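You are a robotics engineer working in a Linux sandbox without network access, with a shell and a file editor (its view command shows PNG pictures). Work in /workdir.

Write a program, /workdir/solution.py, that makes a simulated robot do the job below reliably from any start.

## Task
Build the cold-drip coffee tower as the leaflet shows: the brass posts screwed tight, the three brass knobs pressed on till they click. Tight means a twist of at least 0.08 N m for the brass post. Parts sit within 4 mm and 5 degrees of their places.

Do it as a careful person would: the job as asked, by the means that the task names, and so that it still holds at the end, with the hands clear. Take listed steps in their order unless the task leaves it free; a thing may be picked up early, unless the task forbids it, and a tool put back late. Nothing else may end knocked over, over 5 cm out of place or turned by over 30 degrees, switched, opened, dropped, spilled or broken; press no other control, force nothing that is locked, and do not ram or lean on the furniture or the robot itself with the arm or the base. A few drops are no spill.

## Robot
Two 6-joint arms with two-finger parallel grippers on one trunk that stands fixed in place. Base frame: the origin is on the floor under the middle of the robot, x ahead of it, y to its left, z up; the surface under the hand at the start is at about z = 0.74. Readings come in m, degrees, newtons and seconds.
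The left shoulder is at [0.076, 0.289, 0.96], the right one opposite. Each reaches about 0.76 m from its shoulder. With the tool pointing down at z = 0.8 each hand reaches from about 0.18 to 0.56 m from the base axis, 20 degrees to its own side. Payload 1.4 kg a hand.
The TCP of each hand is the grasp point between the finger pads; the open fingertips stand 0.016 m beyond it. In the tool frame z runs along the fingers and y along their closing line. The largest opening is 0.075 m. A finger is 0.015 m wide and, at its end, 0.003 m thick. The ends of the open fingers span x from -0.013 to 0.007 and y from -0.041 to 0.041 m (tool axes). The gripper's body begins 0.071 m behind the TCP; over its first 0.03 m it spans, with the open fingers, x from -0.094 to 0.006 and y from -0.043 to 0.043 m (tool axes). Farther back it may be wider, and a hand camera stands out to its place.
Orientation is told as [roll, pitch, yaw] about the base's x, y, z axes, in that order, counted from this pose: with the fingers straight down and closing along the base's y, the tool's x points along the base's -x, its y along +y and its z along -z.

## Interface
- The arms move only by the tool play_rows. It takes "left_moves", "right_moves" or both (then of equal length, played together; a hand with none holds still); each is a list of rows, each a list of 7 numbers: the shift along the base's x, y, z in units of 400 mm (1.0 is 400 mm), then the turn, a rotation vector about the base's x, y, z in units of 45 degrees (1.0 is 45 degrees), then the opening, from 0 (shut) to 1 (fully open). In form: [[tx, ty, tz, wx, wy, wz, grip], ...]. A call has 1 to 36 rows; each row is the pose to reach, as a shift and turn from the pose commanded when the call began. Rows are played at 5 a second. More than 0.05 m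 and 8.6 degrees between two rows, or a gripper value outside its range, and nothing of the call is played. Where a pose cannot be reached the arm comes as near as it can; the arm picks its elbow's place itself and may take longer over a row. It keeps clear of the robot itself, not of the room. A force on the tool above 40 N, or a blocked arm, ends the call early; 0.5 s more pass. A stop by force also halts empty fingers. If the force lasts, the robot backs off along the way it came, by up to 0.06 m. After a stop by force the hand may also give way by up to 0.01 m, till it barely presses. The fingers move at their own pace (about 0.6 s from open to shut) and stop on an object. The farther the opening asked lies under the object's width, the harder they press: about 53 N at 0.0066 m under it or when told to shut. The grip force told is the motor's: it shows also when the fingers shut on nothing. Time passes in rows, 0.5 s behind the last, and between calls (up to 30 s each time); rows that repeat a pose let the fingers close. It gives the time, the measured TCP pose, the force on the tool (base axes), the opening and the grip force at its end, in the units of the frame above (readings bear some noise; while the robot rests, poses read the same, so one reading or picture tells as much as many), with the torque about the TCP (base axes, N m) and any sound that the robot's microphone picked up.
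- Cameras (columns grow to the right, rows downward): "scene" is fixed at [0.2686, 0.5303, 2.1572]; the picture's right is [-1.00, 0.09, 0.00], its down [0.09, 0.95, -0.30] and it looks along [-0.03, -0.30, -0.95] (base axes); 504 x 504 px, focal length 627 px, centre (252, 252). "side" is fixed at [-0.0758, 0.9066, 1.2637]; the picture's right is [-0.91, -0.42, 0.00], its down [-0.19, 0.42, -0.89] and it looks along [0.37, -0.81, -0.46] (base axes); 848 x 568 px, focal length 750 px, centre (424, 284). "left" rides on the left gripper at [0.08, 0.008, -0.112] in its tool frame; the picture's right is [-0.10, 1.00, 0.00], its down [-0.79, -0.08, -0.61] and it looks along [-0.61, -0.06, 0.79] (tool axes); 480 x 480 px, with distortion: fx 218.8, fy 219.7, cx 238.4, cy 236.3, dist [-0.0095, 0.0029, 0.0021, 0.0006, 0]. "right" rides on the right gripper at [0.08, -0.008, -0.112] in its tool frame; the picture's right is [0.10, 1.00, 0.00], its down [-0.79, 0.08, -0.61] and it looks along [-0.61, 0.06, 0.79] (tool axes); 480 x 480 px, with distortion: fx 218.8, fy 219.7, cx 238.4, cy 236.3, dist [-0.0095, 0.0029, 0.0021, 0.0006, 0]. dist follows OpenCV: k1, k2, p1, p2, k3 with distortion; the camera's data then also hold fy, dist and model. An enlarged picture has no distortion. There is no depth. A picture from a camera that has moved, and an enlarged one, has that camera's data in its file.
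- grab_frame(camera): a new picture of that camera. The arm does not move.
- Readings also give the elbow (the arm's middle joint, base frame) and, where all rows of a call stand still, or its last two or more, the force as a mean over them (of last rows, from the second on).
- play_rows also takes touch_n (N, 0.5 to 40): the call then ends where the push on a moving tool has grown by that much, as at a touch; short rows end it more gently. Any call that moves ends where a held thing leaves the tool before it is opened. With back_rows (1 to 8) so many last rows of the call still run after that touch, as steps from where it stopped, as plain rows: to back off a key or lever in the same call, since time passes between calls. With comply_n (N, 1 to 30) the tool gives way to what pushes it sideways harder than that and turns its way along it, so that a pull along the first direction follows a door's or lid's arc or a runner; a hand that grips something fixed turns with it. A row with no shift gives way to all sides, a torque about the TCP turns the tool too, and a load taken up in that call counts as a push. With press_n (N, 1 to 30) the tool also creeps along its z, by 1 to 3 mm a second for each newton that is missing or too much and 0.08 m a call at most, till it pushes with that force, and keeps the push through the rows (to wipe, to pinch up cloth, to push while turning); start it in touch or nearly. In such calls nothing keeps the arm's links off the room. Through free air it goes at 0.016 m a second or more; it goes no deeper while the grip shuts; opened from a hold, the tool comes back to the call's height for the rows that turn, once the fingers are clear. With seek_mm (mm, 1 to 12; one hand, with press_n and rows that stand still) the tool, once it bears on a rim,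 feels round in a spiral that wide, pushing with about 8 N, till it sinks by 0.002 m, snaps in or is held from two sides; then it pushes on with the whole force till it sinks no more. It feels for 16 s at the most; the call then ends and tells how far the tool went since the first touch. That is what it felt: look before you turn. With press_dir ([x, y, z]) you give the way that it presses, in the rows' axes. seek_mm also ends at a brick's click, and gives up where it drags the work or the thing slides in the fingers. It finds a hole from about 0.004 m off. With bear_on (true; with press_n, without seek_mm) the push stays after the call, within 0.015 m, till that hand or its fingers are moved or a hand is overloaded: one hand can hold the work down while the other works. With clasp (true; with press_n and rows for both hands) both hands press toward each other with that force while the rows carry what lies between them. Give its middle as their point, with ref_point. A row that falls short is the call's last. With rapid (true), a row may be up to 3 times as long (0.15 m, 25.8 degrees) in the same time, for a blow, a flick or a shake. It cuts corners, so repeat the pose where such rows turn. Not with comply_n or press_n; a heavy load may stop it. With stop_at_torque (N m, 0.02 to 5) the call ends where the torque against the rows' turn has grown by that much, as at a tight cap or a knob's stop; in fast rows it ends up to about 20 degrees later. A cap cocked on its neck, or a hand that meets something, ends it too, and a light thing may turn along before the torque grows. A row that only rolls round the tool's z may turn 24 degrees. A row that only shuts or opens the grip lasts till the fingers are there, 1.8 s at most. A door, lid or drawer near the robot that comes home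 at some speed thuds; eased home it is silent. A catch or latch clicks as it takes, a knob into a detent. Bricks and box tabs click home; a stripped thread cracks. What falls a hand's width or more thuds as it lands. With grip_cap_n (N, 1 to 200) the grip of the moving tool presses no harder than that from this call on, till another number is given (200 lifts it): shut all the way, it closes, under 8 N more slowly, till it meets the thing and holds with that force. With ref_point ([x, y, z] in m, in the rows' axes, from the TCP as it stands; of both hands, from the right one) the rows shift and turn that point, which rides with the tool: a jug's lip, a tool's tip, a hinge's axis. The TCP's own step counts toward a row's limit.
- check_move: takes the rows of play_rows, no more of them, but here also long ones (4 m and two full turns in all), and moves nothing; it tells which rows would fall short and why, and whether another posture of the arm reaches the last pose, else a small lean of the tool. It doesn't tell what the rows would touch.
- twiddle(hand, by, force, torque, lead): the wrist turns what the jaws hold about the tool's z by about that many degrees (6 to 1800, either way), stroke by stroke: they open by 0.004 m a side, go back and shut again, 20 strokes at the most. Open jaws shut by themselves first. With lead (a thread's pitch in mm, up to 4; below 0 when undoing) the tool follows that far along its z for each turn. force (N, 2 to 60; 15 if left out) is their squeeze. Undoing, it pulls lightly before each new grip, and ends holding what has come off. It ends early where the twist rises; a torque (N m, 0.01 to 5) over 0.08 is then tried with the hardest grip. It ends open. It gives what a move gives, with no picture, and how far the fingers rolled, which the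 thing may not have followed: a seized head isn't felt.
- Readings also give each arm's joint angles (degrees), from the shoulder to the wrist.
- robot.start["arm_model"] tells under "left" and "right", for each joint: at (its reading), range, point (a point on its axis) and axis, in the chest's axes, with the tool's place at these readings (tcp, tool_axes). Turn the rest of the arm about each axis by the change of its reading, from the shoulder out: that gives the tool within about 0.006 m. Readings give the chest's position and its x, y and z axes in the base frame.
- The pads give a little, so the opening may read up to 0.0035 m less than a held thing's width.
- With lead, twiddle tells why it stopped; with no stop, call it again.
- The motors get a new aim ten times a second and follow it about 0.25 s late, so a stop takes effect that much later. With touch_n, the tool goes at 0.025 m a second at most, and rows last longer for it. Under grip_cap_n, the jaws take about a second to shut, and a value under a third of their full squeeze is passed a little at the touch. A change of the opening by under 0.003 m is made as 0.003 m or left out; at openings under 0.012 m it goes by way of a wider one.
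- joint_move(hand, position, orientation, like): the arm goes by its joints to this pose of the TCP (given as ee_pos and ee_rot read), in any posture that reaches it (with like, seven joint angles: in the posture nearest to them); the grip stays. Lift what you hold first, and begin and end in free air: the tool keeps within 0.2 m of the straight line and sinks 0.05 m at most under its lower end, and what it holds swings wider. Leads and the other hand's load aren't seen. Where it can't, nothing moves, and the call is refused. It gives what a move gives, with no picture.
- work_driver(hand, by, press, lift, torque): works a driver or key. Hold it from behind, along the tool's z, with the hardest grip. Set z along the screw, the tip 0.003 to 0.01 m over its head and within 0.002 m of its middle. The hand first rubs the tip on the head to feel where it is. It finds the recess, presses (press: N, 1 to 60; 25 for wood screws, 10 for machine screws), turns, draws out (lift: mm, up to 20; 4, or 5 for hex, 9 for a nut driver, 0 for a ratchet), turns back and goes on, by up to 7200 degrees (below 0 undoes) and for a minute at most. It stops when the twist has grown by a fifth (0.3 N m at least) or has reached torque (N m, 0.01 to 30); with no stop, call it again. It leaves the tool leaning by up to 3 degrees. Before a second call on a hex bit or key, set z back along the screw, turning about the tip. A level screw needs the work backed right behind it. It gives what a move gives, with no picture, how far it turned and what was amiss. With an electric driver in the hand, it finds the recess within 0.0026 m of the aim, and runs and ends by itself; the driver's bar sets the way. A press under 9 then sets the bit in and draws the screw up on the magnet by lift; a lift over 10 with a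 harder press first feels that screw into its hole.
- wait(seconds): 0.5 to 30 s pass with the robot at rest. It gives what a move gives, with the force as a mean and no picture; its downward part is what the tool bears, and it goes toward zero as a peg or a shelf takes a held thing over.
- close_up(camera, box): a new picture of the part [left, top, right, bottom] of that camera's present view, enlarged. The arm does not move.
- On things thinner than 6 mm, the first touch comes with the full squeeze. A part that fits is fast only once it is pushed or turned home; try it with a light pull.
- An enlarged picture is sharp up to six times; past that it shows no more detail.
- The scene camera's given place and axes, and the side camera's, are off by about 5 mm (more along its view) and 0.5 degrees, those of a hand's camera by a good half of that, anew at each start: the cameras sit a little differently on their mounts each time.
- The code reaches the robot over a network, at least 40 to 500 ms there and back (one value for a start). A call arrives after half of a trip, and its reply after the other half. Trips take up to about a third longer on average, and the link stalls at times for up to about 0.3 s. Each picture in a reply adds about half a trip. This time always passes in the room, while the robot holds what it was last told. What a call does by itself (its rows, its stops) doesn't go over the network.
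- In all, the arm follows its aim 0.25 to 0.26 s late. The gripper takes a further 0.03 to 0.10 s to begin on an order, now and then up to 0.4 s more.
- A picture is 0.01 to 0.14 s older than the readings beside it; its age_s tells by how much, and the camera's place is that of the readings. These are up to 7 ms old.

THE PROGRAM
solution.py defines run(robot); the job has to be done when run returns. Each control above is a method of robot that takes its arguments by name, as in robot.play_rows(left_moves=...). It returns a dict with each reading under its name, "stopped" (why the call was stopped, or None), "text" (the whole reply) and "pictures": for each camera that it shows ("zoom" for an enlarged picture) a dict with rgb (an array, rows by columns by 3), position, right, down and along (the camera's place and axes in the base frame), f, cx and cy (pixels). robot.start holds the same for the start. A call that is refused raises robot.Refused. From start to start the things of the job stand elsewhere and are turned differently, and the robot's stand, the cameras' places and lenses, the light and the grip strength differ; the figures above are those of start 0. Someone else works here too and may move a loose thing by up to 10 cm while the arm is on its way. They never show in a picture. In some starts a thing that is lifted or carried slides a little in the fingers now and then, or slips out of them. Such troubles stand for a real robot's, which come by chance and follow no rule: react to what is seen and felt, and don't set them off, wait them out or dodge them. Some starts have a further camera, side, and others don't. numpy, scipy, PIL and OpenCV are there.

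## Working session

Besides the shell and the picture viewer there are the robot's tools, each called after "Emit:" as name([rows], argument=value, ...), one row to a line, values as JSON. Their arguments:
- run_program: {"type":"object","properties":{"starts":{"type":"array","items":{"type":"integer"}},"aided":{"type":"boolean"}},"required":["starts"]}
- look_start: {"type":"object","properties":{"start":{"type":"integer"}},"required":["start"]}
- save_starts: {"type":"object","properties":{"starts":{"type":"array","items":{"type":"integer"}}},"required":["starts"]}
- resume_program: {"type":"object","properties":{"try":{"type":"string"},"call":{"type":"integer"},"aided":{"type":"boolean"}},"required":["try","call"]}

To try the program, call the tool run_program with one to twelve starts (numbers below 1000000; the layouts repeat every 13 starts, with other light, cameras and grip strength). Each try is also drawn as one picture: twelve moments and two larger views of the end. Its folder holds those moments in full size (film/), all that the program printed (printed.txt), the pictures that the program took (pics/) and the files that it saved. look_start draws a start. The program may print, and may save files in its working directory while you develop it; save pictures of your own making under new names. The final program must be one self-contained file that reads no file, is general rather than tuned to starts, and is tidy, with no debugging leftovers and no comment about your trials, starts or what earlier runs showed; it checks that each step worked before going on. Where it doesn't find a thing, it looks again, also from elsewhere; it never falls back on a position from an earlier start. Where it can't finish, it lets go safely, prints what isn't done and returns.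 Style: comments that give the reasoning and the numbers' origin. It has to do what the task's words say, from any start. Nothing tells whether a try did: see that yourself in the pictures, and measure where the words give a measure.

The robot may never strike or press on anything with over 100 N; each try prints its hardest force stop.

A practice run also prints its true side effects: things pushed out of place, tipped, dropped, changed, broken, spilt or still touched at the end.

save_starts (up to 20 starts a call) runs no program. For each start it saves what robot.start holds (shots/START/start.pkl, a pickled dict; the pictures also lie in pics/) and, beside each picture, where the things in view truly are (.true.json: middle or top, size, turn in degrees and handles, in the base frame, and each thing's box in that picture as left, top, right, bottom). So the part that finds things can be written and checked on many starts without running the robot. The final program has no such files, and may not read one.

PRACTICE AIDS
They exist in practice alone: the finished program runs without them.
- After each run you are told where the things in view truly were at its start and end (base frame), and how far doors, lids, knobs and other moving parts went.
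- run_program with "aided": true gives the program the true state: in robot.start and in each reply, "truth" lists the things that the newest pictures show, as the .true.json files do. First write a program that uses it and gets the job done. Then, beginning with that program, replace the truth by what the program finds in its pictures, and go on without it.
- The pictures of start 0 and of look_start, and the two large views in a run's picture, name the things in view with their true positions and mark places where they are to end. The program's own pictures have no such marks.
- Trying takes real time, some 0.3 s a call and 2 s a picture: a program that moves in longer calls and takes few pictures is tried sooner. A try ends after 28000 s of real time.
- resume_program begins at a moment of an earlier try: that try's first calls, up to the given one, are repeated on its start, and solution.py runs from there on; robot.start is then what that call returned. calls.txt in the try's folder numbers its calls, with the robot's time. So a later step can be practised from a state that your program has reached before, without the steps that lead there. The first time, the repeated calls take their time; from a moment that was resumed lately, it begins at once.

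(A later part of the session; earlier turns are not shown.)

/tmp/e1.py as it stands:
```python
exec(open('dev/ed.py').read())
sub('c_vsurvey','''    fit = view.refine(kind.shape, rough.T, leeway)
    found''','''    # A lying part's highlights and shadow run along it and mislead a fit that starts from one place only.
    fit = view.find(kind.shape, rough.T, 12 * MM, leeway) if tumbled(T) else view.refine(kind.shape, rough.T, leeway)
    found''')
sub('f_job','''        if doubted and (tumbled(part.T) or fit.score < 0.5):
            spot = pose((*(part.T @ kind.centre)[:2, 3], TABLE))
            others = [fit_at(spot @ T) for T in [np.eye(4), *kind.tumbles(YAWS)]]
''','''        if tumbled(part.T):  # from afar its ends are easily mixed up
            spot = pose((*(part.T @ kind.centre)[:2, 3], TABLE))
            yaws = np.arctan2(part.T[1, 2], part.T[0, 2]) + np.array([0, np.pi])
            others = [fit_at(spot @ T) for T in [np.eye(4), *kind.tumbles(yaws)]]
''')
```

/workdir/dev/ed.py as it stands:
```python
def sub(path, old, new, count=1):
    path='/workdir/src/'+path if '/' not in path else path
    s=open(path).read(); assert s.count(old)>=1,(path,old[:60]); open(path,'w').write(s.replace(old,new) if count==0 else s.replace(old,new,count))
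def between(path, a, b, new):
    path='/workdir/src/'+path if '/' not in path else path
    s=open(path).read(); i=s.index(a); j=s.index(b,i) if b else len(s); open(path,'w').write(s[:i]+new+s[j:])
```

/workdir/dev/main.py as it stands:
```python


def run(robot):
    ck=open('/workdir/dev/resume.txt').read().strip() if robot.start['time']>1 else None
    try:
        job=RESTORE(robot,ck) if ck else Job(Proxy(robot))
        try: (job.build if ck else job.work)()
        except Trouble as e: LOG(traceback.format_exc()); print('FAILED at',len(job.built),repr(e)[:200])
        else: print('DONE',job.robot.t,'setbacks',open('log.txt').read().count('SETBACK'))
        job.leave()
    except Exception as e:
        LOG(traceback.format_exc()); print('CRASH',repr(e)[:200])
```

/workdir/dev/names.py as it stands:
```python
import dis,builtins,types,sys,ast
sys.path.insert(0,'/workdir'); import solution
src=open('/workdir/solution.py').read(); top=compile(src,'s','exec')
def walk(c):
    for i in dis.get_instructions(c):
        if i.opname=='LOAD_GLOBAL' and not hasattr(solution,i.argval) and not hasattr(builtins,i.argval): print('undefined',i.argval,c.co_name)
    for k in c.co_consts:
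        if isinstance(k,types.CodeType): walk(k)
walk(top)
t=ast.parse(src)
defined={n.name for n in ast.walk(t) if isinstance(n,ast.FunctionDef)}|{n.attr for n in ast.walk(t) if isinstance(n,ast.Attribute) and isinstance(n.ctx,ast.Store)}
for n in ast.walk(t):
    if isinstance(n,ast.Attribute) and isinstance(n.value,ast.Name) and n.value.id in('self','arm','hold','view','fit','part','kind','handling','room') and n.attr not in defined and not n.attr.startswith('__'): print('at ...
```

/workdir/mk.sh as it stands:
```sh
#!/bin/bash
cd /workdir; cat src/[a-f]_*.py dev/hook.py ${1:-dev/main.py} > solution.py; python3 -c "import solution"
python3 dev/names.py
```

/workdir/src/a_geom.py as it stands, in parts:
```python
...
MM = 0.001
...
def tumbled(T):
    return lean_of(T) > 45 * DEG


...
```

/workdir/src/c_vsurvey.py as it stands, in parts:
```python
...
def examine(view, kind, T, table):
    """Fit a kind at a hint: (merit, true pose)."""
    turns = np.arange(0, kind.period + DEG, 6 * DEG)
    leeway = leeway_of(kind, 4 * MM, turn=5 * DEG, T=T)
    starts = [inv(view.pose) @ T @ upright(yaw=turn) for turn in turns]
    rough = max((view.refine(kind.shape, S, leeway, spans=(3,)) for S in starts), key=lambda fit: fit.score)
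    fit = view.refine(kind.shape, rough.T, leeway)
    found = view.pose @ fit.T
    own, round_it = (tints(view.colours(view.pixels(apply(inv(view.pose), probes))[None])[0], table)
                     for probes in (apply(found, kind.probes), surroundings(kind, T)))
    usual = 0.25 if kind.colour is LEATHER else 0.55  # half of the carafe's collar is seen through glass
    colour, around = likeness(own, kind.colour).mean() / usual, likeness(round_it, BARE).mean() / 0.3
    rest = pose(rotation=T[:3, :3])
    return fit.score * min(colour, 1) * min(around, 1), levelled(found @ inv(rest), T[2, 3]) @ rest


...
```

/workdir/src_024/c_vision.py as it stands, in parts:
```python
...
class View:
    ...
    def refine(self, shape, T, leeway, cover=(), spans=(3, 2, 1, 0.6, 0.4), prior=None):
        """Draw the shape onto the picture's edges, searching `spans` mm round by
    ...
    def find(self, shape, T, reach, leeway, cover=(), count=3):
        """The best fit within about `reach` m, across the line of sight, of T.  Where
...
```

```bash
cd /workdir; sed -i "s/'c_vsurvey'/'c_vsurvey.py'/; s/'f_job'/'f_job.py'/" /tmp/e1.py; python3 /tmp/e1.py; ./mk.sh; (python3 dev/an51.py 0 "brass post,black post,knob,cup" > /tmp/o0.txt 2>&1 &) ; timeout 570 python3 dev/an51.py 1 "brass post,black post,knob,cup" > /tmp/o1.txt 2>&1; sleep 20; cat /tmp/o0.txt /tmp/o1.txt
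```

```text
attr? fit any 1083
53 10 knob tilt 88 yaw -129.0 | got off 117 lean 90 yaw -147 | near [('0.62', 5, 90, -136), ('0.61', 5, 90, -129), ('0.60', 5, 90, -120), ('0.55', 2, 90, -118)] false 0.71 51s
54 3 black post tilt 0 yaw 137.0 | got off 25 lean 0 yaw 0 | near [('0.71', 24, 0, 0), ('0.65', 33, 0, 0), ('0.63', 7, 0, 0), ('0.59', 12, 0, 0)] false 0.36 46s
56 2 brass post tilt 90 yaw -149.0 | got off 13 lean 90 yaw 31 | near [('0.90', 12, 90, 30), ('0.84', 6, 90, 30), ('0.81', 5, 90, 30), ('0.76', 11, 90, 31)] false 0.46 47s
59 1 brass post tilt 90 yaw 63.0 | got off 5 lean 90 yaw 63 | near [('1.14', 5, 90, 62), ('1.11', 2, 90, 62), ('1.01', 2, 90, 63), ('1.01', 2, 90, 63)] false 0.52 42s
64 7 cup tilt 68 yaw -179.0 | got off 71 lean 90 yaw -140 | near [('0.10', 21, 0, 0), ('0.08', 17, 0, 0), ('0.08', 22, 0, 0), ('0.04', 13, 0, 0)] false 0.73 75s
64 7 cup tilt 68 yaw -179.0 | got off 71 lean 90 yaw -140 | near [('0.10', 21, 0, 0), ('0.08', 17, 0, 0), ('0.08', 22, 0, 0), ('0.04', 13, 0, 0)] false 0.72 82s
52 1 black post tilt 90 yaw -32.0 | got off 12 lean 90 yaw 150 | near [('0.47', 12, 90, 150), ('0.44', 8, 90, -30), ('0.35', 19, 90, -30), ('0.34', 0, 90, 144)] false 0.27 48s
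53 6 brass post tilt 78 yaw 90.0 | got off 7 lean 90 yaw -108 | near [('0.89', 7, 90, -108), ('0.88', 7, 90, -107), ('0.80', 24, 90, 71), ('0.75', 0, 90, -110)] false 0.31 47s
53 11 cup tilt 90 yaw -93.0 | got off 131 lean 90 yaw -137 | near [('0.52', 2, 90, -92), ('0.52', 0, 90, -92), ('0.37', 7, 68, 107), ('0.37', 12, 68, 116)] false 0.65 79s
55 7 brass post tilt 90 yaw 173.0 | got off 23 lean 90 yaw -11 | near [('0.60', 22, 90, -11), ('0.58', 3, 90, -9), ('0.57', 1, 90, 177), ('0.55', 2, 90, 170)] false 0.29 41s
56 5 black post tilt 90 yaw 139.0 | got off 202 lean 0 yaw 0 | near [('0.29', 26, 90, 138), ('0.29', 19, 0, 0), ('0.28', 6, 90, -40), ('0.27', 32, 90, 139)] false 0.45 47s
59 2 knob tilt 0 yaw -3.0 | got off 4 lean 0 yaw 0 | near [('0.63', 3, 0, 0), ('0.52', 6, 0, 0), ('0.43', 8, 90, 128), ('0.41', 8, 90, 123)] false 0.50 42s
```

```bash
cd /workdir; cat > /tmp/e2.py <<'EOF'
exec(open('dev/ed.py').read())
sub('c_vsurvey.py','''    # A lying part's highlights and shadow run along it and mislead a fit that starts from one place only.
    fit = view.find(kind.shape, rough.T, 12 * MM, leeway) if tumbled(T) else view.refine(kind.shape, rough.T, leeway)
''','''    fit = view.refine(kind.shape, rough.T, leeway)
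''')
EOF
python3 /tmp/e2.py; ./mk.sh; (python3 dev/an52.py 0 > /tmp/o0.txt 2>&1 &) ; timeout 570 python3 dev/an52.py 1; sleep 15; cat /tmp/o0.txt; python3 -c "
import cv2,numpy as np
cv2.imwrite('pics/a.png',np.vstack([cv2.imread('/tmp/l0.png'),cv2.imread('/tmp/l1.png')]))"
```

```text
attr? fit any 1082
```

View /workdir/pics/a.png

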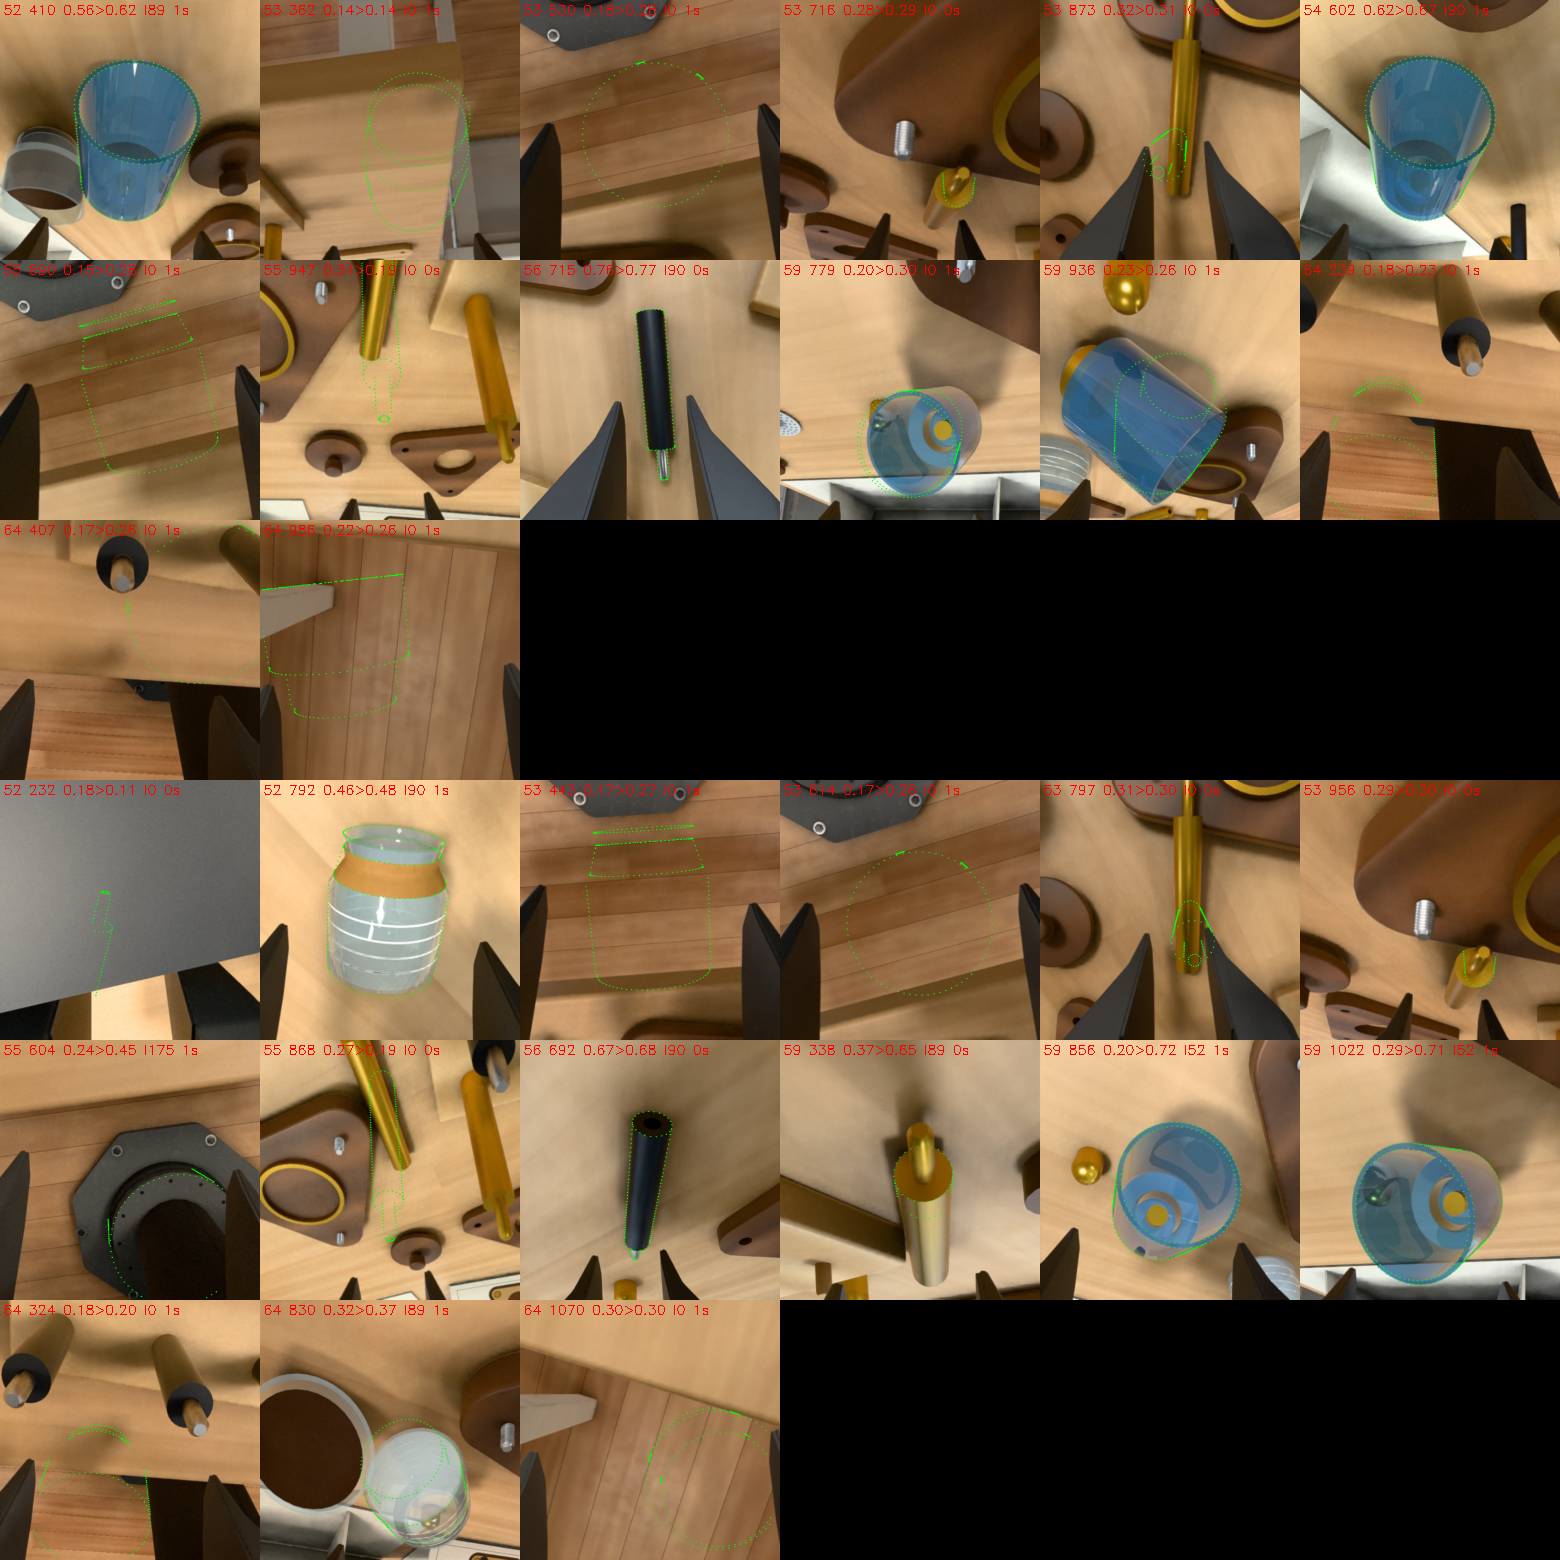

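```bash
cd /workdir; ./mk.sh
```

```text
attr? fit any 1082
```

Emit:
run_program(starts=[65,66,67,68,69,70,71,72,73,74,75,76])

```text
start 65: the program ran to its end; ended at 1894 s after 1360 calls; force stops 0; side effects: none; picture: runs/026_start65/film.png
truly, at the start (base frame, m): tower base middle [0.308, -0.094, 0.754], turned 64.0 degrees; black post middle [0.188, 0.302, 0.799], turned -92.0 degrees; black post middle [0.186, 0.25, 0.799], turned -92.0 degrees; black post middle [0.185, 0.198, 0.799], turned -92.0 degrees; dark shelf middle [0.37, 0.17, 0.745], turned -176.0 degrees; pale shelf middle [0.286, 0.441, 0.745], turned 53.0 degrees; glass carafe middle [0.236, -0.331, 0.774], turned 2.0 degrees; grounds cup middle [0.45, -0.286, 0.764], turned -176.0 degrees; drip screen middle [0.197, 0.055, 0.75], turned 93.0 degrees; blue water tank middle [0.406, -0.392, 0.779], turned -61.0 degrees; tank lid middle [0.333, -0.257, 0.755], turned -114.0 degrees; brass post middle [0.244, 0.301, 0.81], turned -92.0 degrees; brass knob middle [0.33, 0.051, 0.75], turned 123.0 degrees; brass post middle [0.242, 0.249, 0.81], turned -92.0 degrees; brass knob middle [0.187, -0.199, 0.75], turned -114.0 degrees; brass post middle [0.241, 0.197, 0.81], turned -92.0 degrees
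truly, at the end (base frame, m): tower base middle [0.308, -0.093, 0.754], turned 64.0 degrees; black post middle [0.371, -0.066, 0.903], turned 102.0 degrees; black post middle [0.268, -0.074, 0.903], turned 93.0 degrees; black post middle [0.326, -0.159, 0.903], turned -148.0 degrees; dark shelf middle [0.322, -0.115, 0.853], turned -176.0 degrees; pale shelf middle [0.334, -0.091, 0.935], turned -56.0 degrees; glass carafe middle [0.321, -0.1, 0.793], turned -5.0 degrees; grounds cup middle [0.32, -0.099, 0.864], turned -162.0 degrees; drip screen middle [0.321, -0.1, 0.887], turned 28.0 degrees; blue water tank middle [0.406, -0.392, 0.779], turned -61.0 degrees; tank lid middle [0.333, -0.257, 0.755], turned -114.0 degrees; brass post middle [0.267, -0.073, 0.814], turned 165.0 degrees; brass knob middle [0.371, -0.066, 0.95], turned 127.0 degrees; brass post middle [0.326, -0.159, 0.814], turned -178.0 degrees; brass knob middle [0.187, -0.199, 0.75], turned -114.0 degrees; brass post middle [0.371, -0.066, 0.814], turned -128.0 degrees
FAILED at 14 Trouble('no grasp of the knob suits both its places')

start 66: the program ran to its end; ended at 1428 s after 944 calls; force stops 0; side effects: none; picture: runs/026_start66/film.png
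truly, at the start (base frame, m): tower base middle [0.403, 0.066, 0.754], turned 22.0 degrees; black post middle [0.394, 0.329, 0.799], turned -96.0 degrees; black post middle [0.389, 0.277, 0.799], turned -96.0 degrees; black post middle [0.384, 0.225, 0.799], turned -96.0 degrees; dark shelf middle [0.614, 0.216, 0.745], turned -69.0 degrees; pale shelf middle [0.636, 0.39, 0.745], turned -84.0 degrees; glass carafe middle [0.646, -0.049, 0.774], turned 85.0 degrees; grounds cup middle [0.553, -0.002, 0.764], turned -71.0 degrees; drip screen middle [0.486, -0.355, 0.75], turned 105.0 degrees; blue water tank middle [0.478, -0.152, 0.779], turned -49.0 degrees; tank lid middle [0.551, -0.264, 0.755], turned 121.0 degrees; brass post middle [0.45, 0.323, 0.81], turned -96.0 degrees; brass knob middle [0.658, -0.201, 0.75], turned 4.0 degrees; brass post middle [0.445, 0.272, 0.81], turned -96.0 degrees; brass knob middle [0.577, -0.073, 0.75], turned 61.0 degrees; brass post middle [0.44, 0.22, 0.81], turned -96.0 degrees
truly, at the end (base frame, m): tower base middle [0.403, 0.066, 0.754], turned 22.0 degrees; black post middle [0.468, 0.044, 0.903], turned -123.0 degrees; black post middle [0.386, 0.108, 0.903], turned -103.0 degrees; black post middle [0.372, 0.005, 0.903], turned -133.0 degrees; dark shelf middle [0.423, 0.049, 0.853], turned -98.0 degrees; pale shelf middle [0.423, 0.05, 0.935], turned -98.0 degrees; glass carafe middle [0.408, 0.053, 0.793], turned 45.0 degrees; grounds cup middle [0.409, 0.051, 0.864], turned -39.0 degrees; drip screen middle [0.41, 0.052, 0.887], turned 156.0 degrees; blue water tank middle [0.408, 0.053, 0.961], turned -28.0 degrees; tank lid middle [0.408, 0.053, 1.008], turned 162.0 degrees; brass post middle [0.468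, 0.043, 0.814], turned -122.0 degrees; brass knob middle [0.372, 0.005, 0.95], turned 36.0 degrees; brass post middle [0.371, 0.005, 0.814], turned -135.0 degrees; brass knob middle [0.468, 0.044, 0.95], turned 110.0 degrees; brass post middle [0.386, 0.108, 0.814], turned -113.0 degrees
DONE 1416.6 setbacks 0

start 67: the program ran to its end; ended at 778 s after 484 calls; force stops 0; side effects: none; picture: runs/026_start67/film.png
truly, at the start (base frame, m): tower base middle [0.434, -0.037, 0.754], turned 67.0 degrees; black post middle [0.346, 0.254, 0.799], turned -115.0 degrees; black post middle [0.324, 0.207, 0.799], turned -115.0 degrees; black post middle [0.302, 0.16, 0.799], turned -115.0 degrees; dark shelf middle [0.549, 0.176, 0.745], turned 171.0 degrees; pale shelf middle [0.534, 0.347, 0.745], turned 148.0 degrees; glass carafe middle [0.34, -0.352, 0.774], turned 107.0 degrees; grounds cup middle [0.477, -0.201, 0.764], turned -159.0 degrees; drip screen middle [0.344, -0.197, 0.75], turned 87.0 degrees; blue water tank middle [0.574, -0.249, 0.779], turned -180.0 degrees; tank lid middle [0.512, -0.378, 0.755], turned 84.0 degrees; brass post middle [0.397, 0.23, 0.81], turned -115.0 degrees; brass knob middle [0.582, -0.065, 0.75], turned -3.0 degrees; brass post middle [0.375, 0.183, 0.81], turned -115.0 degrees; brass knob middle [0.294, -0.086, 0.75], turned 71.0 degrees; brass post middle [0.352, 0.136, 0.81], turned -115.0 degrees
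truly, at the end (base frame, m): tower base middle [0.43, -0.028, 0.754], turned 56.0 degrees; black post middle [0.346, 0.254, 0.799], turned -116.0 degrees; black post middle [0.324, 0.207, 0.799], turned -116.0 degrees; black post middle [0.302, 0.16, 0.799], turned -116.0 degrees; dark shelf middle [0.549, 0.176, 0.745], turned 171.0 degrees; pale shelf middle [0.534, 0.347, 0.745], turned 148.0 degrees; glass carafe middle [0.34, -0.352, 0.774], turned 107.0 degrees; grounds cup middle [0.477, -0.201, 0.764], turned -159.0 degrees; drip screen middle [0.344, -0.197, 0.75], turned 87.0 degrees; blue water tank middle [0.574, -0.249, 0.779], turned -180.0 degrees; tank lid middle [0.512, -0.378, 0.755], turned 84.0 degrees; brass post middle [0.397, 0.23, 0.81], turned -116.0 degrees; brass knob middle [0.582, -0.065, 0.75], turned -3.0 degrees; brass post middle [0.375, 0.183, 0.81], turned -116.0 degrees; brass knob middle [0.294, -0.086, 0.75], turned 71.0 degrees; brass post middle [0.496, -0.01, 0.814], turned -150.0 degrees
FAILED at 1 Trouble('the fingers do not get round the brass post')

start 68: the program ran to its end; ended at 1577 s after 1030 calls; force stops 0; side effects: none; picture: runs/026_start68/film.png
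truly, at the start (base frame, m): tower base middle [0.494, 0.058, 0.754], turned -94.0 degrees; black post middle [0.421, 0.315, 0.799], turned -100.0 degrees; black post middle [0.413, 0.263, 0.799], turned -100.0 degrees; black post middle [0.404, 0.212, 0.799], turned -100.0 degrees; dark shelf middle [0.637, 0.236, 0.745], turned -80.0 degrees; pale shelf middle [0.62, 0.447, 0.745], turned -157.0 degrees; glass carafe middle [0.627, 0.011, 0.774], turned -62.0 degrees; grounds cup middle [0.486, -0.317, 0.764], turned 130.0 degrees; drip screen middle [0.624, -0.161, 0.75], turned 112.0 degrees; blue water tank middle [0.47, -0.182, 0.779], turned 97.0 degrees; tank lid middle [0.37, -0.273, 0.755], turned -81.0 degrees; brass post middle [0.477, 0.305, 0.81], turned -100.0 degrees; brass knob middle [0.498, -0.082, 0.75], turned -56.0 degrees; brass post middle [0.468, 0.254, 0.81], turned -100.0 degrees; brass knob middle [0.355, -0.024, 0.75], turned -52.0 degrees; brass post middle [0.459, 0.203, 0.81], turned -100.0 degrees
truly, at the end (base frame, m): tower base middle [0.493, 0.058, 0.754], turned -95.0 degrees; black post middle [0.453, 0.114, 0.903], turned -135.0 degrees; black post middle [0.539, 0.054, 0.903], turned -112.0 degrees; black post middle [0.444, 0.01, 0.903], turned -124.0 degrees; dark shelf middle [0.493, 0.058, 0.853], turned -95.0 degrees; pale shelf middle [0.47, 0.048, 0.935], turned 145.0 degrees; glass carafe middle [0.477, 0.06, 0.792], turned -129.0 degrees; grounds cup middle [0.478, 0.06, 0.864], turned -173.0 degrees; drip screen middle [0.479, 0.061, 0.887], turned 117.0 degrees; blue water tank middle [0.479, 0.061, 0.961], turned 113.0 degrees; tank lid middle [0.479, 0.061, 1.008], turned -54.0 degrees; brass post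 middle [0.444, 0.01, 0.814], turned -124.0 degrees; brass knob middle [0.444, 0.01, 0.95], turned -60.0 degrees; brass post middle [0.538, 0.054, 0.814], turned -109.0 degrees; brass knob middle [0.539, 0.054, 0.95], turned -27.0 degrees; brass post middle [0.453, 0.114, 0.814], turned -113.0 degrees
DONE 1566.0 setbacks 0

start 69: the program ran to its end; ended at 2184 s after 1430 calls; force stops 0; side effects: none; picture: runs/026_start69/film.png
truly, at the start (base frame, m): tower base middle [0.41, -0.037, 0.754], turned 9.0 degrees; black post middle [0.385, 0.211, 0.799], turned -113.0 degrees; black post middle [0.365, 0.163, 0.799], turned -113.0 degrees; black post middle [0.345, 0.115, 0.799], turned -113.0 degrees; dark shelf middle [0.605, 0.134, 0.745], turned -74.0 degrees; pale shelf middle [0.598, 0.325, 0.745], turned 95.0 degrees; glass carafe middle [0.579, -0.439, 0.774], turned 22.0 degrees; grounds cup middle [0.484, -0.19, 0.764], turned -79.0 degrees; drip screen middle [0.612, -0.166, 0.75], turned 146.0 degrees; blue water tank middle [0.544, -0.289, 0.779], turned -135.0 degrees; tank lid middle [0.425, -0.291, 0.755], turned -19.0 degrees; brass post middle [0.437, 0.189, 0.81], turned -113.0 degrees; brass knob middle [0.586, -0.027, 0.75], turned 61.0 degrees; brass post middle [0.417, 0.141, 0.81], turned -113.0 degrees; brass knob middle [0.452, -0.436, 0.75], turned 18.0 degrees; brass post middle [0.397, 0.093, 0.81], turned -113.0 degrees
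truly, at the end (base frame, m): tower base middle [0.41, -0.038, 0.754], turned 9.0 degrees; black post middle [0.403, 0.006, 0.903], turned -135.0 degrees; black post middle [0.468, -0.074, 0.903], turned -143.0 degrees; black post middle [0.366, -0.09, 0.903], turned -152.0 degrees; dark shelf middle [0.427, -0.058, 0.853], turned -111.0 degrees; pale shelf middle [0.41, -0.038, 0.935], turned 9.0 degrees; glass carafe middle [0.412, -0.053, 0.793], turned 84.0 degrees; grounds cup middle [0.413, -0.052, 0.864], turned -58.0 degrees; drip screen middle [0.414, -0.052, 0.887], turned 166.0 degrees; blue water tank middle [0.413, -0.054, 0.961], turned -106.0 degrees; tank lid middle [0.414, -0.055, 1.008], turned 17.0 degrees; brass post middle [0.366, -0.09, 0.814], turned -139.0 degrees; brass knob middle [0.366, -0.09, 0.95], turned 33.0 degrees; brass post middle [0.403, 0.007, 0.814], turned -133.0 degrees; brass knob middle [0.403, 0.006, 0.95], turned 76.0 degrees; brass post middle [0.468, -0.074, 0.814], turned -150.0 degrees
DONE 2173.8 setbacks 3

start 70: the program ran to its end; ended at 1645 s after 1016 calls; force stops 0; side effects: none; picture: runs/026_start70/film.png
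truly, at the start (base frame, m): tower base middle [0.407, -0.062, 0.754], turned 131.0 degrees; black post middle [0.394, 0.203, 0.799], turned -91.0 degrees; black post middle [0.393, 0.151, 0.799], turned -91.0 degrees; black post middle [0.391, 0.099, 0.799], turned -91.0 degrees; dark shelf middle [0.604, 0.008, 0.745], turned -111.0 degrees; pale shelf middle [0.578, 0.255, 0.745], turned -108.0 degrees; glass carafe middle [0.633, -0.234, 0.774], turned 36.0 degrees; grounds cup middle [0.485, -0.261, 0.764], turned 24.0 degrees; drip screen middle [0.429, -0.345, 0.75], turned 75.0 degrees; blue water tank middle [0.622, -0.457, 0.779], turned 84.0 degrees; tank lid middle [0.452, -0.472, 0.755], turned -16.0 degrees; brass post middle [0.45, 0.201, 0.81], turned -91.0 degrees; brass knob middle [0.37, -0.303, 0.75], turned 108.0 degrees; brass post middle [0.449, 0.149, 0.81], turned -91.0 degrees; brass knob middle [0.607, -0.309, 0.75], turned 61.0 degrees; brass post middle [0.447, 0.097, 0.81], turned -91.0 degrees
truly, at the end (base frame, m): tower base middle [0.407, -0.062, 0.754], turned 130.0 degrees; black post middle [0.408, 0.007, 0.903], turned -121.0 degrees; black post middle [0.373, -0.091, 0.903], turned -110.0 degrees; black post middle [0.475, -0.073, 0.903], turned -122.0 degrees; dark shelf middle [0.432, -0.058, 0.853], turned -110.0 degrees; pale shelf middle [0.407, -0.062, 0.935], turned 130.0 degrees; glass carafe middle [0.417, -0.053, 0.792], turned -15.0 degrees; grounds cup middle [0.419, -0.053, 0.864], turned 55.0 degrees; drip screen middle [0.418, -0.052, 0.887], turned 116.0 degrees; blue water tank middle [0.419, -0.053, 0.961], turned 145.0 degrees; tank lid middle [0.419, -0.053, 1.008], turned 35.0 degrees; brass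 post middle [0.407, 0.007, 0.814], turned -120.0 degrees; brass knob middle [0.373, -0.091, 0.95], turned 140.0 degrees; brass post middle [0.372, -0.091, 0.814], turned -119.0 degrees; brass knob middle [0.475, -0.073, 0.95], turned 92.0 degrees; brass post middle [0.475, -0.073, 0.814], turned -106.0 degrees
DONE 1634.3 setbacks 1

start 71: the program ran to its end; ended at 1842 s after 995 calls; force stops 0; side effects: none; picture: runs/026_start71/film.png
truly, at the start (base frame, m): tower base middle [0.375, -0.078, 0.754], turned 131.0 degrees; black post middle [0.267, 0.24, 0.799], turned -89.0 degrees; black post middle [0.268, 0.188, 0.799], turned -89.0 degrees; black post middle [0.27, 0.136, 0.799], turned -89.0 degrees; dark shelf middle [0.429, 0.194, 0.745], turned -84.0 degrees; pale shelf middle [0.479, 0.362, 0.745], turned 4.0 degrees; glass carafe middle [0.553, -0.186, 0.774], turned -82.0 degrees; grounds cup middle [0.519, -0.29, 0.764], turned 40.0 degrees; drip screen middle [0.526, -0.008, 0.75], turned -154.0 degrees; blue water tank middle [0.457, -0.414, 0.779], turned -23.0 degrees; tank lid middle [0.325, -0.329, 0.755], turned -68.0 degrees; brass post middle [0.323, 0.241, 0.81], turned -89.0 degrees; brass knob middle [0.403, 0.071, 0.75], turned -85.0 degrees; brass post middle [0.324, 0.189, 0.81], turned -89.0 degrees; brass knob middle [0.435, -0.305, 0.75], turned -13.0 degrees; brass post middle [0.326, 0.137, 0.81], turned -89.0 degrees
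truly, at the end (base frame, m): tower base middle [0.374, -0.077, 0.754], turned 131.0 degrees; black post middle [0.34, -0.107, 0.903], turned -137.0 degrees; black post middle [0.374, -0.008, 0.903], turned -87.0 degrees; black post middle [0.442, -0.087, 0.903], turned -159.0 degrees; dark shelf middle [0.399, -0.073, 0.853], turned -109.0 degrees; pale shelf middle [0.399, -0.072, 0.935], turned -109.0 degrees; glass carafe middle [0.384, -0.068, 0.792], turned -61.0 degrees; grounds cup middle [0.385, -0.068, 0.864], turned 81.0 degrees; drip screen middle [0.386, -0.069, 0.887], turned -173.0 degrees; blue water tank middle [0.385, -0.066, 0.961], turned 28.0 degrees; tank lid middle [0.386, -0.066, 1.008], turned 12.0 degrees; brass post middle [0.374, -0.009, 0.814], turned -128.0 degrees; brass knob middle [0.34, -0.107, 0.95], turned -45.0 degrees; brass post middle [0.34, -0.107, 0.814], turned -127.0 degrees; brass knob middle [0.442, -0.087, 0.95], turned 18.0 degrees; brass post middle [0.442, -0.088, 0.814], turned -109.0 degrees
DONE 1831.0 setbacks 1

start 72: the program ran to its end; ended at 1500 s after 926 calls; force stops 0; side effects: none; picture: runs/026_start72/film.png
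truly, at the start (base frame, m): tower base middle [0.378, -0.16, 0.754], turned 173.0 degrees; black post middle [0.295, 0.149, 0.799], turned -84.0 degrees; black post middle [0.3, 0.097, 0.799], turned -84.0 degrees; black post middle [0.305, 0.046, 0.799], turned -84.0 degrees; dark shelf middle [0.491, 0.043, 0.745], turned 89.0 degrees; pale shelf middle [0.507, 0.231, 0.745], turned 23.0 degrees; glass carafe middle [0.512, -0.108, 0.774], turned 89.0 degrees; grounds cup middle [0.274, -0.444, 0.764], turned 54.0 degrees; drip screen middle [0.474, -0.387, 0.75], turned -168.0 degrees; blue water tank middle [0.561, -0.212, 0.779], turned -157.0 degrees; tank lid middle [0.546, -0.477, 0.755], turned -11.0 degrees; brass post middle [0.35, 0.155, 0.81], turned -84.0 degrees; brass knob middle [0.351, -0.359, 0.75], turned 71.0 degrees; brass post middle [0.355, 0.103, 0.81], turned -84.0 degrees; brass knob middle [0.329, -0.007, 0.75], turned 136.0 degrees; brass post middle [0.36, 0.051, 0.81], turned -84.0 degrees
truly, at the end (base frame, m): tower base middle [0.377, -0.16, 0.754], turned 174.0 degrees; black post middle [0.434, -0.121, 0.903], turned -132.0 degrees; black post middle [0.331, -0.109, 0.903], turned -110.0 degrees; black post middle [0.373, -0.205, 0.903], turned -142.0 degrees; dark shelf middle [0.366, -0.137, 0.853], turned 54.0 degrees; pale shelf middle [0.392, -0.139, 0.935], turned -66.0 degrees; glass carafe middle [0.379, -0.146, 0.793], turned 164.0 degrees; grounds cup middle [0.377, -0.145, 0.864], turned 147.0 degrees; drip screen middle [0.378, -0.145, 0.887], turned -124.0 degrees; blue water tank middle [0.378, -0.144, 0.961], turned -154.0 degrees; tank lid middle [0.379, -0.144, 1.008], turned 32.0 degrees; brass post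 middle [0.331, -0.11, 0.814], turned -122.0 degrees; brass knob middle [0.434, -0.121, 0.95], turned 102.0 degrees; brass post middle [0.373, -0.205, 0.814], turned -142.0 degrees; brass knob middle [0.331, -0.109, 0.95], turned 119.0 degrees; brass post middle [0.434, -0.121, 0.814], turned -91.0 degrees
DONE 1490.0 setbacks 0

start 73: the program ran to its end; ended at 1808 s after 1141 calls; force stops 0; side effects: none; picture: runs/026_start73/film.png
truly, at the start (base frame, m): tower base middle [0.481, -0.019, 0.754], turned 4.0 degrees; black post middle [0.413, 0.307, 0.799], turned -81.0 degrees; black post middle [0.421, 0.255, 0.799], turned -81.0 degrees; black post middle [0.43, 0.204, 0.799], turned -81.0 degrees; dark shelf middle [0.609, 0.153, 0.745], turned -69.0 degrees; pale shelf middle [0.617, 0.375, 0.745], turned -116.0 degrees; glass carafe middle [0.652, -0.103, 0.774], turned -76.0 degrees; grounds cup middle [0.419, -0.228, 0.764], turned 70.0 degrees; drip screen middle [0.557, -0.163, 0.75], turned 172.0 degrees; blue water tank middle [0.641, -0.33, 0.779], turned -12.0 degrees; tank lid middle [0.575, -0.238, 0.755], turned -174.0 degrees; brass post middle [0.469, 0.315, 0.81], turned -81.0 degrees; brass knob middle [0.417, 0.133, 0.75], turned 173.0 degrees; brass post middle [0.477, 0.264, 0.81], turned -81.0 degrees; brass knob middle [0.452, -0.141, 0.75], turned -157.0 degrees; brass post middle [0.485, 0.213, 0.81], turned -81.0 degrees
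truly, at the end (base frame, m): tower base middle [0.481, -0.019, 0.754], turned 2.0 degrees; black post middle [0.479, 0.026, 0.903], turned -119.0 degrees; black post middle [0.43, -0.066, 0.903], turned -118.0 degrees; black post middle [0.535, -0.062, 0.903], turned -119.0 degrees; dark shelf middle [0.48, -0.019, 0.853], turned 2.0 degrees; pale shelf middle [0.469, -0.042, 0.935], turned 122.0 degrees; glass carafe middle [0.48, -0.034, 0.793], turned -82.0 degrees; grounds cup middle [0.481, -0.033, 0.864], turned 112.0 degrees; drip screen middle [0.482, -0.033, 0.887], turned -166.0 degrees; blue water tank middle [0.481, -0.033, 0.961], turned 30.0 degrees; tank lid middle [0.482, -0.033, 1.008], turned -142.0 degrees; brass post middle [0.534, -0.062, 0.814], turned -117.0 degrees; brass knob middle [0.535, -0.062, 0.95], turned 144.0 degrees; brass post middle [0.479, 0.026, 0.814], turned -119.0 degrees; brass knob middle [0.43, -0.066, 0.95], turned 153.0 degrees; brass post middle [0.43, -0.066, 0.814], turned -113.0 degrees
DONE 1797.4 setbacks 1

start 74: the program ran to its end; ended at 1457 s after 925 calls; force stops 0; side effects: none; picture: runs/026_start74/film.png
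truly, at the start (base frame, m): tower base middle [0.537, -0.046, 0.754], turned -98.0 degrees; black post middle [0.401, 0.305, 0.799], turned -93.0 degrees; black post middle [0.398, 0.253, 0.799], turned -93.0 degrees; black post middle [0.396, 0.202, 0.799], turned -93.0 degrees; dark shelf middle [0.572, 0.171, 0.745], turned -91.0 degrees; pale shelf middle [0.566, 0.345, 0.745], turned -89.0 degrees; glass carafe middle [0.602, -0.221, 0.774], turned -48.0 degrees; grounds cup middle [0.417, -0.239, 0.764], turned -151.0 degrees; drip screen middle [0.401, -0.047, 0.75], turned -3.0 degrees; blue water tank middle [0.574, -0.31, 0.779], turned 8.0 degrees; tank lid middle [0.482, -0.399, 0.755], turned 36.0 degrees; brass post middle [0.456, 0.303, 0.81], turned -93.0 degrees; brass knob middle [0.648, -0.014, 0.75], turned 124.0 degrees; brass post middle [0.454, 0.251, 0.81], turned -93.0 degrees; brass knob middle [0.374, 0.011, 0.75], turned 115.0 degrees; brass post middle [0.452, 0.199, 0.81], turned -93.0 degrees
truly, at the end (base frame, m): tower base middle [0.537, -0.044, 0.754], turned -101.0 degrees; black post middle [0.503, 0.015, 0.903], turned -113.0 degrees; black post middle [0.483, -0.087, 0.903], turned -123.0 degrees; black post middle [0.581, -0.053, 0.903], turned -124.0 degrees; dark shelf middle [0.536, -0.044, 0.853], turned -101.0 degrees; pale shelf middle [0.537, -0.045, 0.935], turned -101.0 degrees; glass carafe middle [0.521, -0.042, 0.792], turned 21.0 degrees; grounds cup middle [0.523, -0.041, 0.864], turned -123.0 degrees; drip screen middle [0.524, -0.04, 0.887], turned 26.0 degrees; blue water tank middle [0.574, -0.31, 0.779], turned 8.0 degrees; tank lid middle [0.482, -0.399, 0.755], turned 36.0 degrees; brass post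 middle [0.502, 0.015, 0.814], turned -105.0 degrees; brass knob middle [0.648, -0.014, 0.75], turned 124.0 degrees; brass post middle [0.483, -0.087, 0.814], turned -119.0 degrees; brass knob middle [0.581, -0.053, 0.951], turned 115.0 degrees; brass post middle [0.581, -0.053, 0.814], turned -123.0 degrees
FAILED at 12 Trouble('neither hand can press the knob')

start 75: the program ran to its end; ended at 1265 s after 933 calls; force stops 0; side effects: none; picture: runs/026_start75/film.png
truly, at the start (base frame, m): tower base middle [0.489, 0.122, 0.754], turned -5.0 degrees; black post middle [0.446, 0.414, 0.799], turned -95.0 degrees; black post middle [0.441, 0.362, 0.799], turned -95.0 degrees; black post middle [0.436, 0.311, 0.799], turned -95.0 degrees; dark shelf middle [0.673, 0.218, 0.745], turned -153.0 degrees; pale shelf middle [0.659, 0.444, 0.745], turned 66.0 degrees; glass carafe middle [0.657, -0.07, 0.774], turned -90.0 degrees; grounds cup middle [0.613, 0.07, 0.764], turned 175.0 degrees; drip screen middle [0.463, -0.091, 0.75], turned 166.0 degrees; blue water tank middle [0.464, -0.283, 0.779], turned -40.0 degrees; tank lid middle [0.562, -0.137, 0.755], turned 156.0 degrees; brass post middle [0.502, 0.409, 0.81], turned -95.0 degrees; brass knob middle [0.554, -0.244, 0.75], turned 20.0 degrees; brass post middle [0.497, 0.357, 0.81], turned -95.0 degrees; brass knob middle [0.468, -0.2, 0.75], turned -42.0 degrees; brass post middle [0.492, 0.305, 0.81], turned -95.0 degrees
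truly, at the end (base frame, m): tower base middle [0.488, 0.122, 0.754], turned -4.0 degrees; black post middle [0.446, 0.414, 0.799], turned -95.0 degrees; black post middle [0.441, 0.362, 0.799], turned -95.0 degrees; black post middle [0.436, 0.311, 0.799], turned -95.0 degrees; dark shelf middle [0.498, 0.099, 0.853], turned -124.0 degrees; pale shelf middle [0.659, 0.444, 0.745], turned 66.0 degrees; glass carafe middle [0.486, 0.107, 0.793], turned -44.0 degrees; grounds cup middle [0.613, 0.07, 0.764], turned 175.0 degrees; drip screen middle [0.463, -0.091, 0.75], turned 166.0 degrees; blue water tank middle [0.464, -0.283, 0.779], turned -40.0 degrees; tank lid middle [0.562, -0.137, 0.755], turned 156.0 degrees; brass post middle [0.433, 0.081, 0.814], turned -135.0 degrees; brass knob middle [0.554, -0.244, 0.75], turned 20.0 degrees; brass post middle [0.491, 0.167, 0.814], turned -119.0 degrees; brass knob middle [0.468, -0.2, 0.75], turned -42.0 degrees; brass post middle [0.537, 0.074, 0.814], turned -129.0 degrees
FAILED at 6 Trouble('the fingers do not get round the cup')

start 76: the program ran to its end; ended at 1302 s after 928 calls; force stops 0; side effects: none; picture: runs/026_start76/film.png
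truly, at the start (base frame, m): tower base middle [0.446, 0.15, 0.754], turned -95.0 degrees; black post middle [0.34, 0.398, 0.799], turned -91.0 degrees; black post middle [0.339, 0.346, 0.799], turned -91.0 degrees; black post middle [0.339, 0.294, 0.799], turned -91.0 degrees; dark shelf middle [0.564, 0.339, 0.745], turned -63.0 degrees; pale shelf middle [0.532, 0.567, 0.745], turned 27.0 degrees; glass carafe middle [0.401, 0.024, 0.774], turned -180.0 degrees; grounds cup middle [0.595, 0.01, 0.764], turned -18.0 degrees; drip screen middle [0.592, -0.086, 0.75], turned 34.0 degrees; blue water tank middle [0.544, -0.212, 0.779], turned -109.0 degrees; tank lid middle [0.431, -0.228, 0.755], turned 178.0 degrees; brass post middle [0.396, 0.397, 0.81], turned -91.0 degrees; brass knob middle [0.324, -0.033, 0.75], turned 71.0 degrees; brass post middle [0.395, 0.345, 0.81], turned -91.0 degrees; brass knob middle [0.335, 0.07, 0.75], turned -30.0 degrees; brass post middle [0.395, 0.293, 0.81], turned -91.0 degrees
truly, at the end (base frame, m): tower base middle [0.446, 0.15, 0.754], turned -95.0 degrees; black post middle [0.396, 0.102, 0.903], turned -136.0 degrees; black post middle [0.405, 0.205, 0.903], turned -116.0 degrees; black post middle [0.491, 0.146, 0.903], turned -136.0 degrees; dark shelf middle [0.446, 0.15, 0.853], turned -95.0 degrees; pale shelf middle [0.445, 0.149, 0.935], turned -95.0 degrees; glass carafe middle [0.43, 0.152, 0.792], turned 115.0 degrees; grounds cup middle [0.432, 0.152, 0.864], turned -2.0 degrees; drip screen middle [0.433, 0.153, 0.887], turned 69.0 degrees; blue water tank middle [0.432, 0.15, 0.961], turned -75.0 degrees; tank lid middle [0.433, 0.15, 1.008], turned -146.0 degrees; brass post middle [0.396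, 0.102, 0.814], turned -130.0 degrees; brass knob middle [0.491, 0.146, 0.95], turned 105.0 degrees; brass post middle [0.405, 0.205, 0.814], turned -117.0 degrees; brass knob middle [0.396, 0.102, 0.95], turned -26.0 degrees; brass post middle [0.491, 0.146, 0.814], turned -105.0 degrees
DONE 1294.0 setbacks 0
```

```bash
cd /workdir; for s in 65 67 69 70 71 73 74 75; do echo "== $s"; grep -E '!!|ahead|PRESS HOME' runs/026_start$s/log.txt | grep -v HEARD | cut -c1-170 | head -24; done
```

```text
== 65
[140 192] ahead knob 4.6549324493194755 0.9756978234474859
[143 230] !! SETBACK Lost('the knob is not where it was')
[216 287] ahead black post 1.5959944644979864 2.7384738033409617
[216 287] ahead black post 2.4473984984207684 6.149877837263743
[216 287] ahead knob 5.263486403057688 1.1986606695685726
[219 325] !! SETBACK Lost('the knob is not where it was')
[298 387] ahead black post 1.6013472451120179 2.7438265839549936
[298 387] ahead black post 2.441542902880014 3.5840222417229888
[298 387] ahead black post 1.8407779561231166 2.105757294966091
[298 387] ahead knob 4.353638342615421 0.8752251583957853
[301 426] !! SETBACK Lost('the knob is not where it was')
[378 483] ahead black post 1.5989714824849033 2.741450821327878
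[378 483] ahead black post 2.4492205927332797 3.5916999315762546
[378 483] ahead black post 1.847478668973399 3.7236228512274154
[782 1184] !! SETBACK Lost('the cup is not where it was')
[1144 1676] !! SETBACK Lost('no knob is to be seen')
[1219 1738] !! SETBACK Lost('no knob is to be seen')
[1294 1816] !! SETBACK Lost('no knob is to be seen')
[1360 1894] !! SETBACK Trouble('no grasp of the knob suits both its places')
[1360 1894] !! SETBACK Trouble('no grasp of the knob suits both its places')
[1360 1894] !! SETBACK Trouble('no grasp of the knob suits both its places')
[1360 1894] !! SETBACK Trouble('no grasp of the knob suits both its places')
[1360 1894] !! SETBACK Trouble('no grasp of the knob suits both its places')
== 67
[291 472] !! SETBACK Trouble('the brass post does not get fast')
[320 526] !! SETBACK Lost('the brass post is not seen in the tower')
[407 647] !! SETBACK Trouble('the fingers do not get round the brass post')
[422 671] !! SETBACK Trouble('the fingers do not get round the brass post')
[437 695] !! SETBACK Trouble('the fingers do not get round the brass post')
[452 720] !! SETBACK Trouble('the fingers do not get round the brass post')
[467 744] !! SETBACK Trouble('the fingers do not get round the brass post')
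[482 769] !! SETBACK Trouble('the fingers do not get round the brass post')
== 69
[747 1209] !! SETBACK Trouble('the black post does not go in')
[765 1239] !! SETBACK Lost('the black post is not where it was')
[999 1642] !! STOPPED stopped in row 10 (left hand): the held thing left the tool; the commanded pose is now the
[1000 1643] !! SETBACK Lost('the left hand has lost what it held')
== 70
[476 834] !! STOPPED stopped in row 6 (right hand): the held thing left the tool; the commanded pose is now the
[477 835] !! SETBACK Lost('the right hand has lost what it held')
== 71
[468 947] !! SETBACK Lost('the carafe is not where it was')
== 73
[651 1086] !! SETBACK Lost('the cup is not where it was')
[1014 1606] PRESS HOME left 2.202980838822883 25.0
== 74
[139 209] ahead knob 2.2499246030831204 0.7349006704270622
[888 1383] !! SETBACK Trouble('neither hand can press the knob')
[893 1393] !! SETBACK Trouble('neither hand can press the knob')
[898 1401] !! SETBACK Trouble('neither hand can press the knob')
[903 1410] !! SETBACK Trouble('neither hand can press the knob')
[908 1419] !! SETBACK Trouble('neither hand can press the knob')
[913 1428] !! SETBACK Trouble('neither hand can press the knob')
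[918 1437] !! SETBACK Trouble('neither hand can press the knob')
[923 1445] !! SETBACK Trouble('neither hand can press the knob')
== 75
[137 176] ahead knob inf inf
[137 176] ahead cup 3.1985478180358093 0.3392715867215558
[545 803] !! SETBACK Lost('the carafe is not where it was')
[689 983] !! STOPPED stopped in row 5 (left hand): the held thing left the tool; the commanded pose is now the 
[690 984] !! SETBACK Lost('the left hand has lost what it held')
[825 1129] !! SETBACK Trouble('the fingers do not get round the cup')
[840 1147] !! SETBACK Trouble('the fingers do not get round the cup')
[855 1165] !! SETBACK Trouble('the fingers do not get round the cup')
[870 1183] !! SETBACK Trouble('the fingers do not get round the cup')
[885 1202] !! SETBACK Trouble('the fingers do not get round the cup')
[900 1220] !! SETBACK Trouble('the fingers do not get round the cup')
[915 1238] !! SETBACK Trouble('the fingers do not get round the cup')
[930 1252] !! SETBACK Trouble('the fingers do not get round the cup')
```

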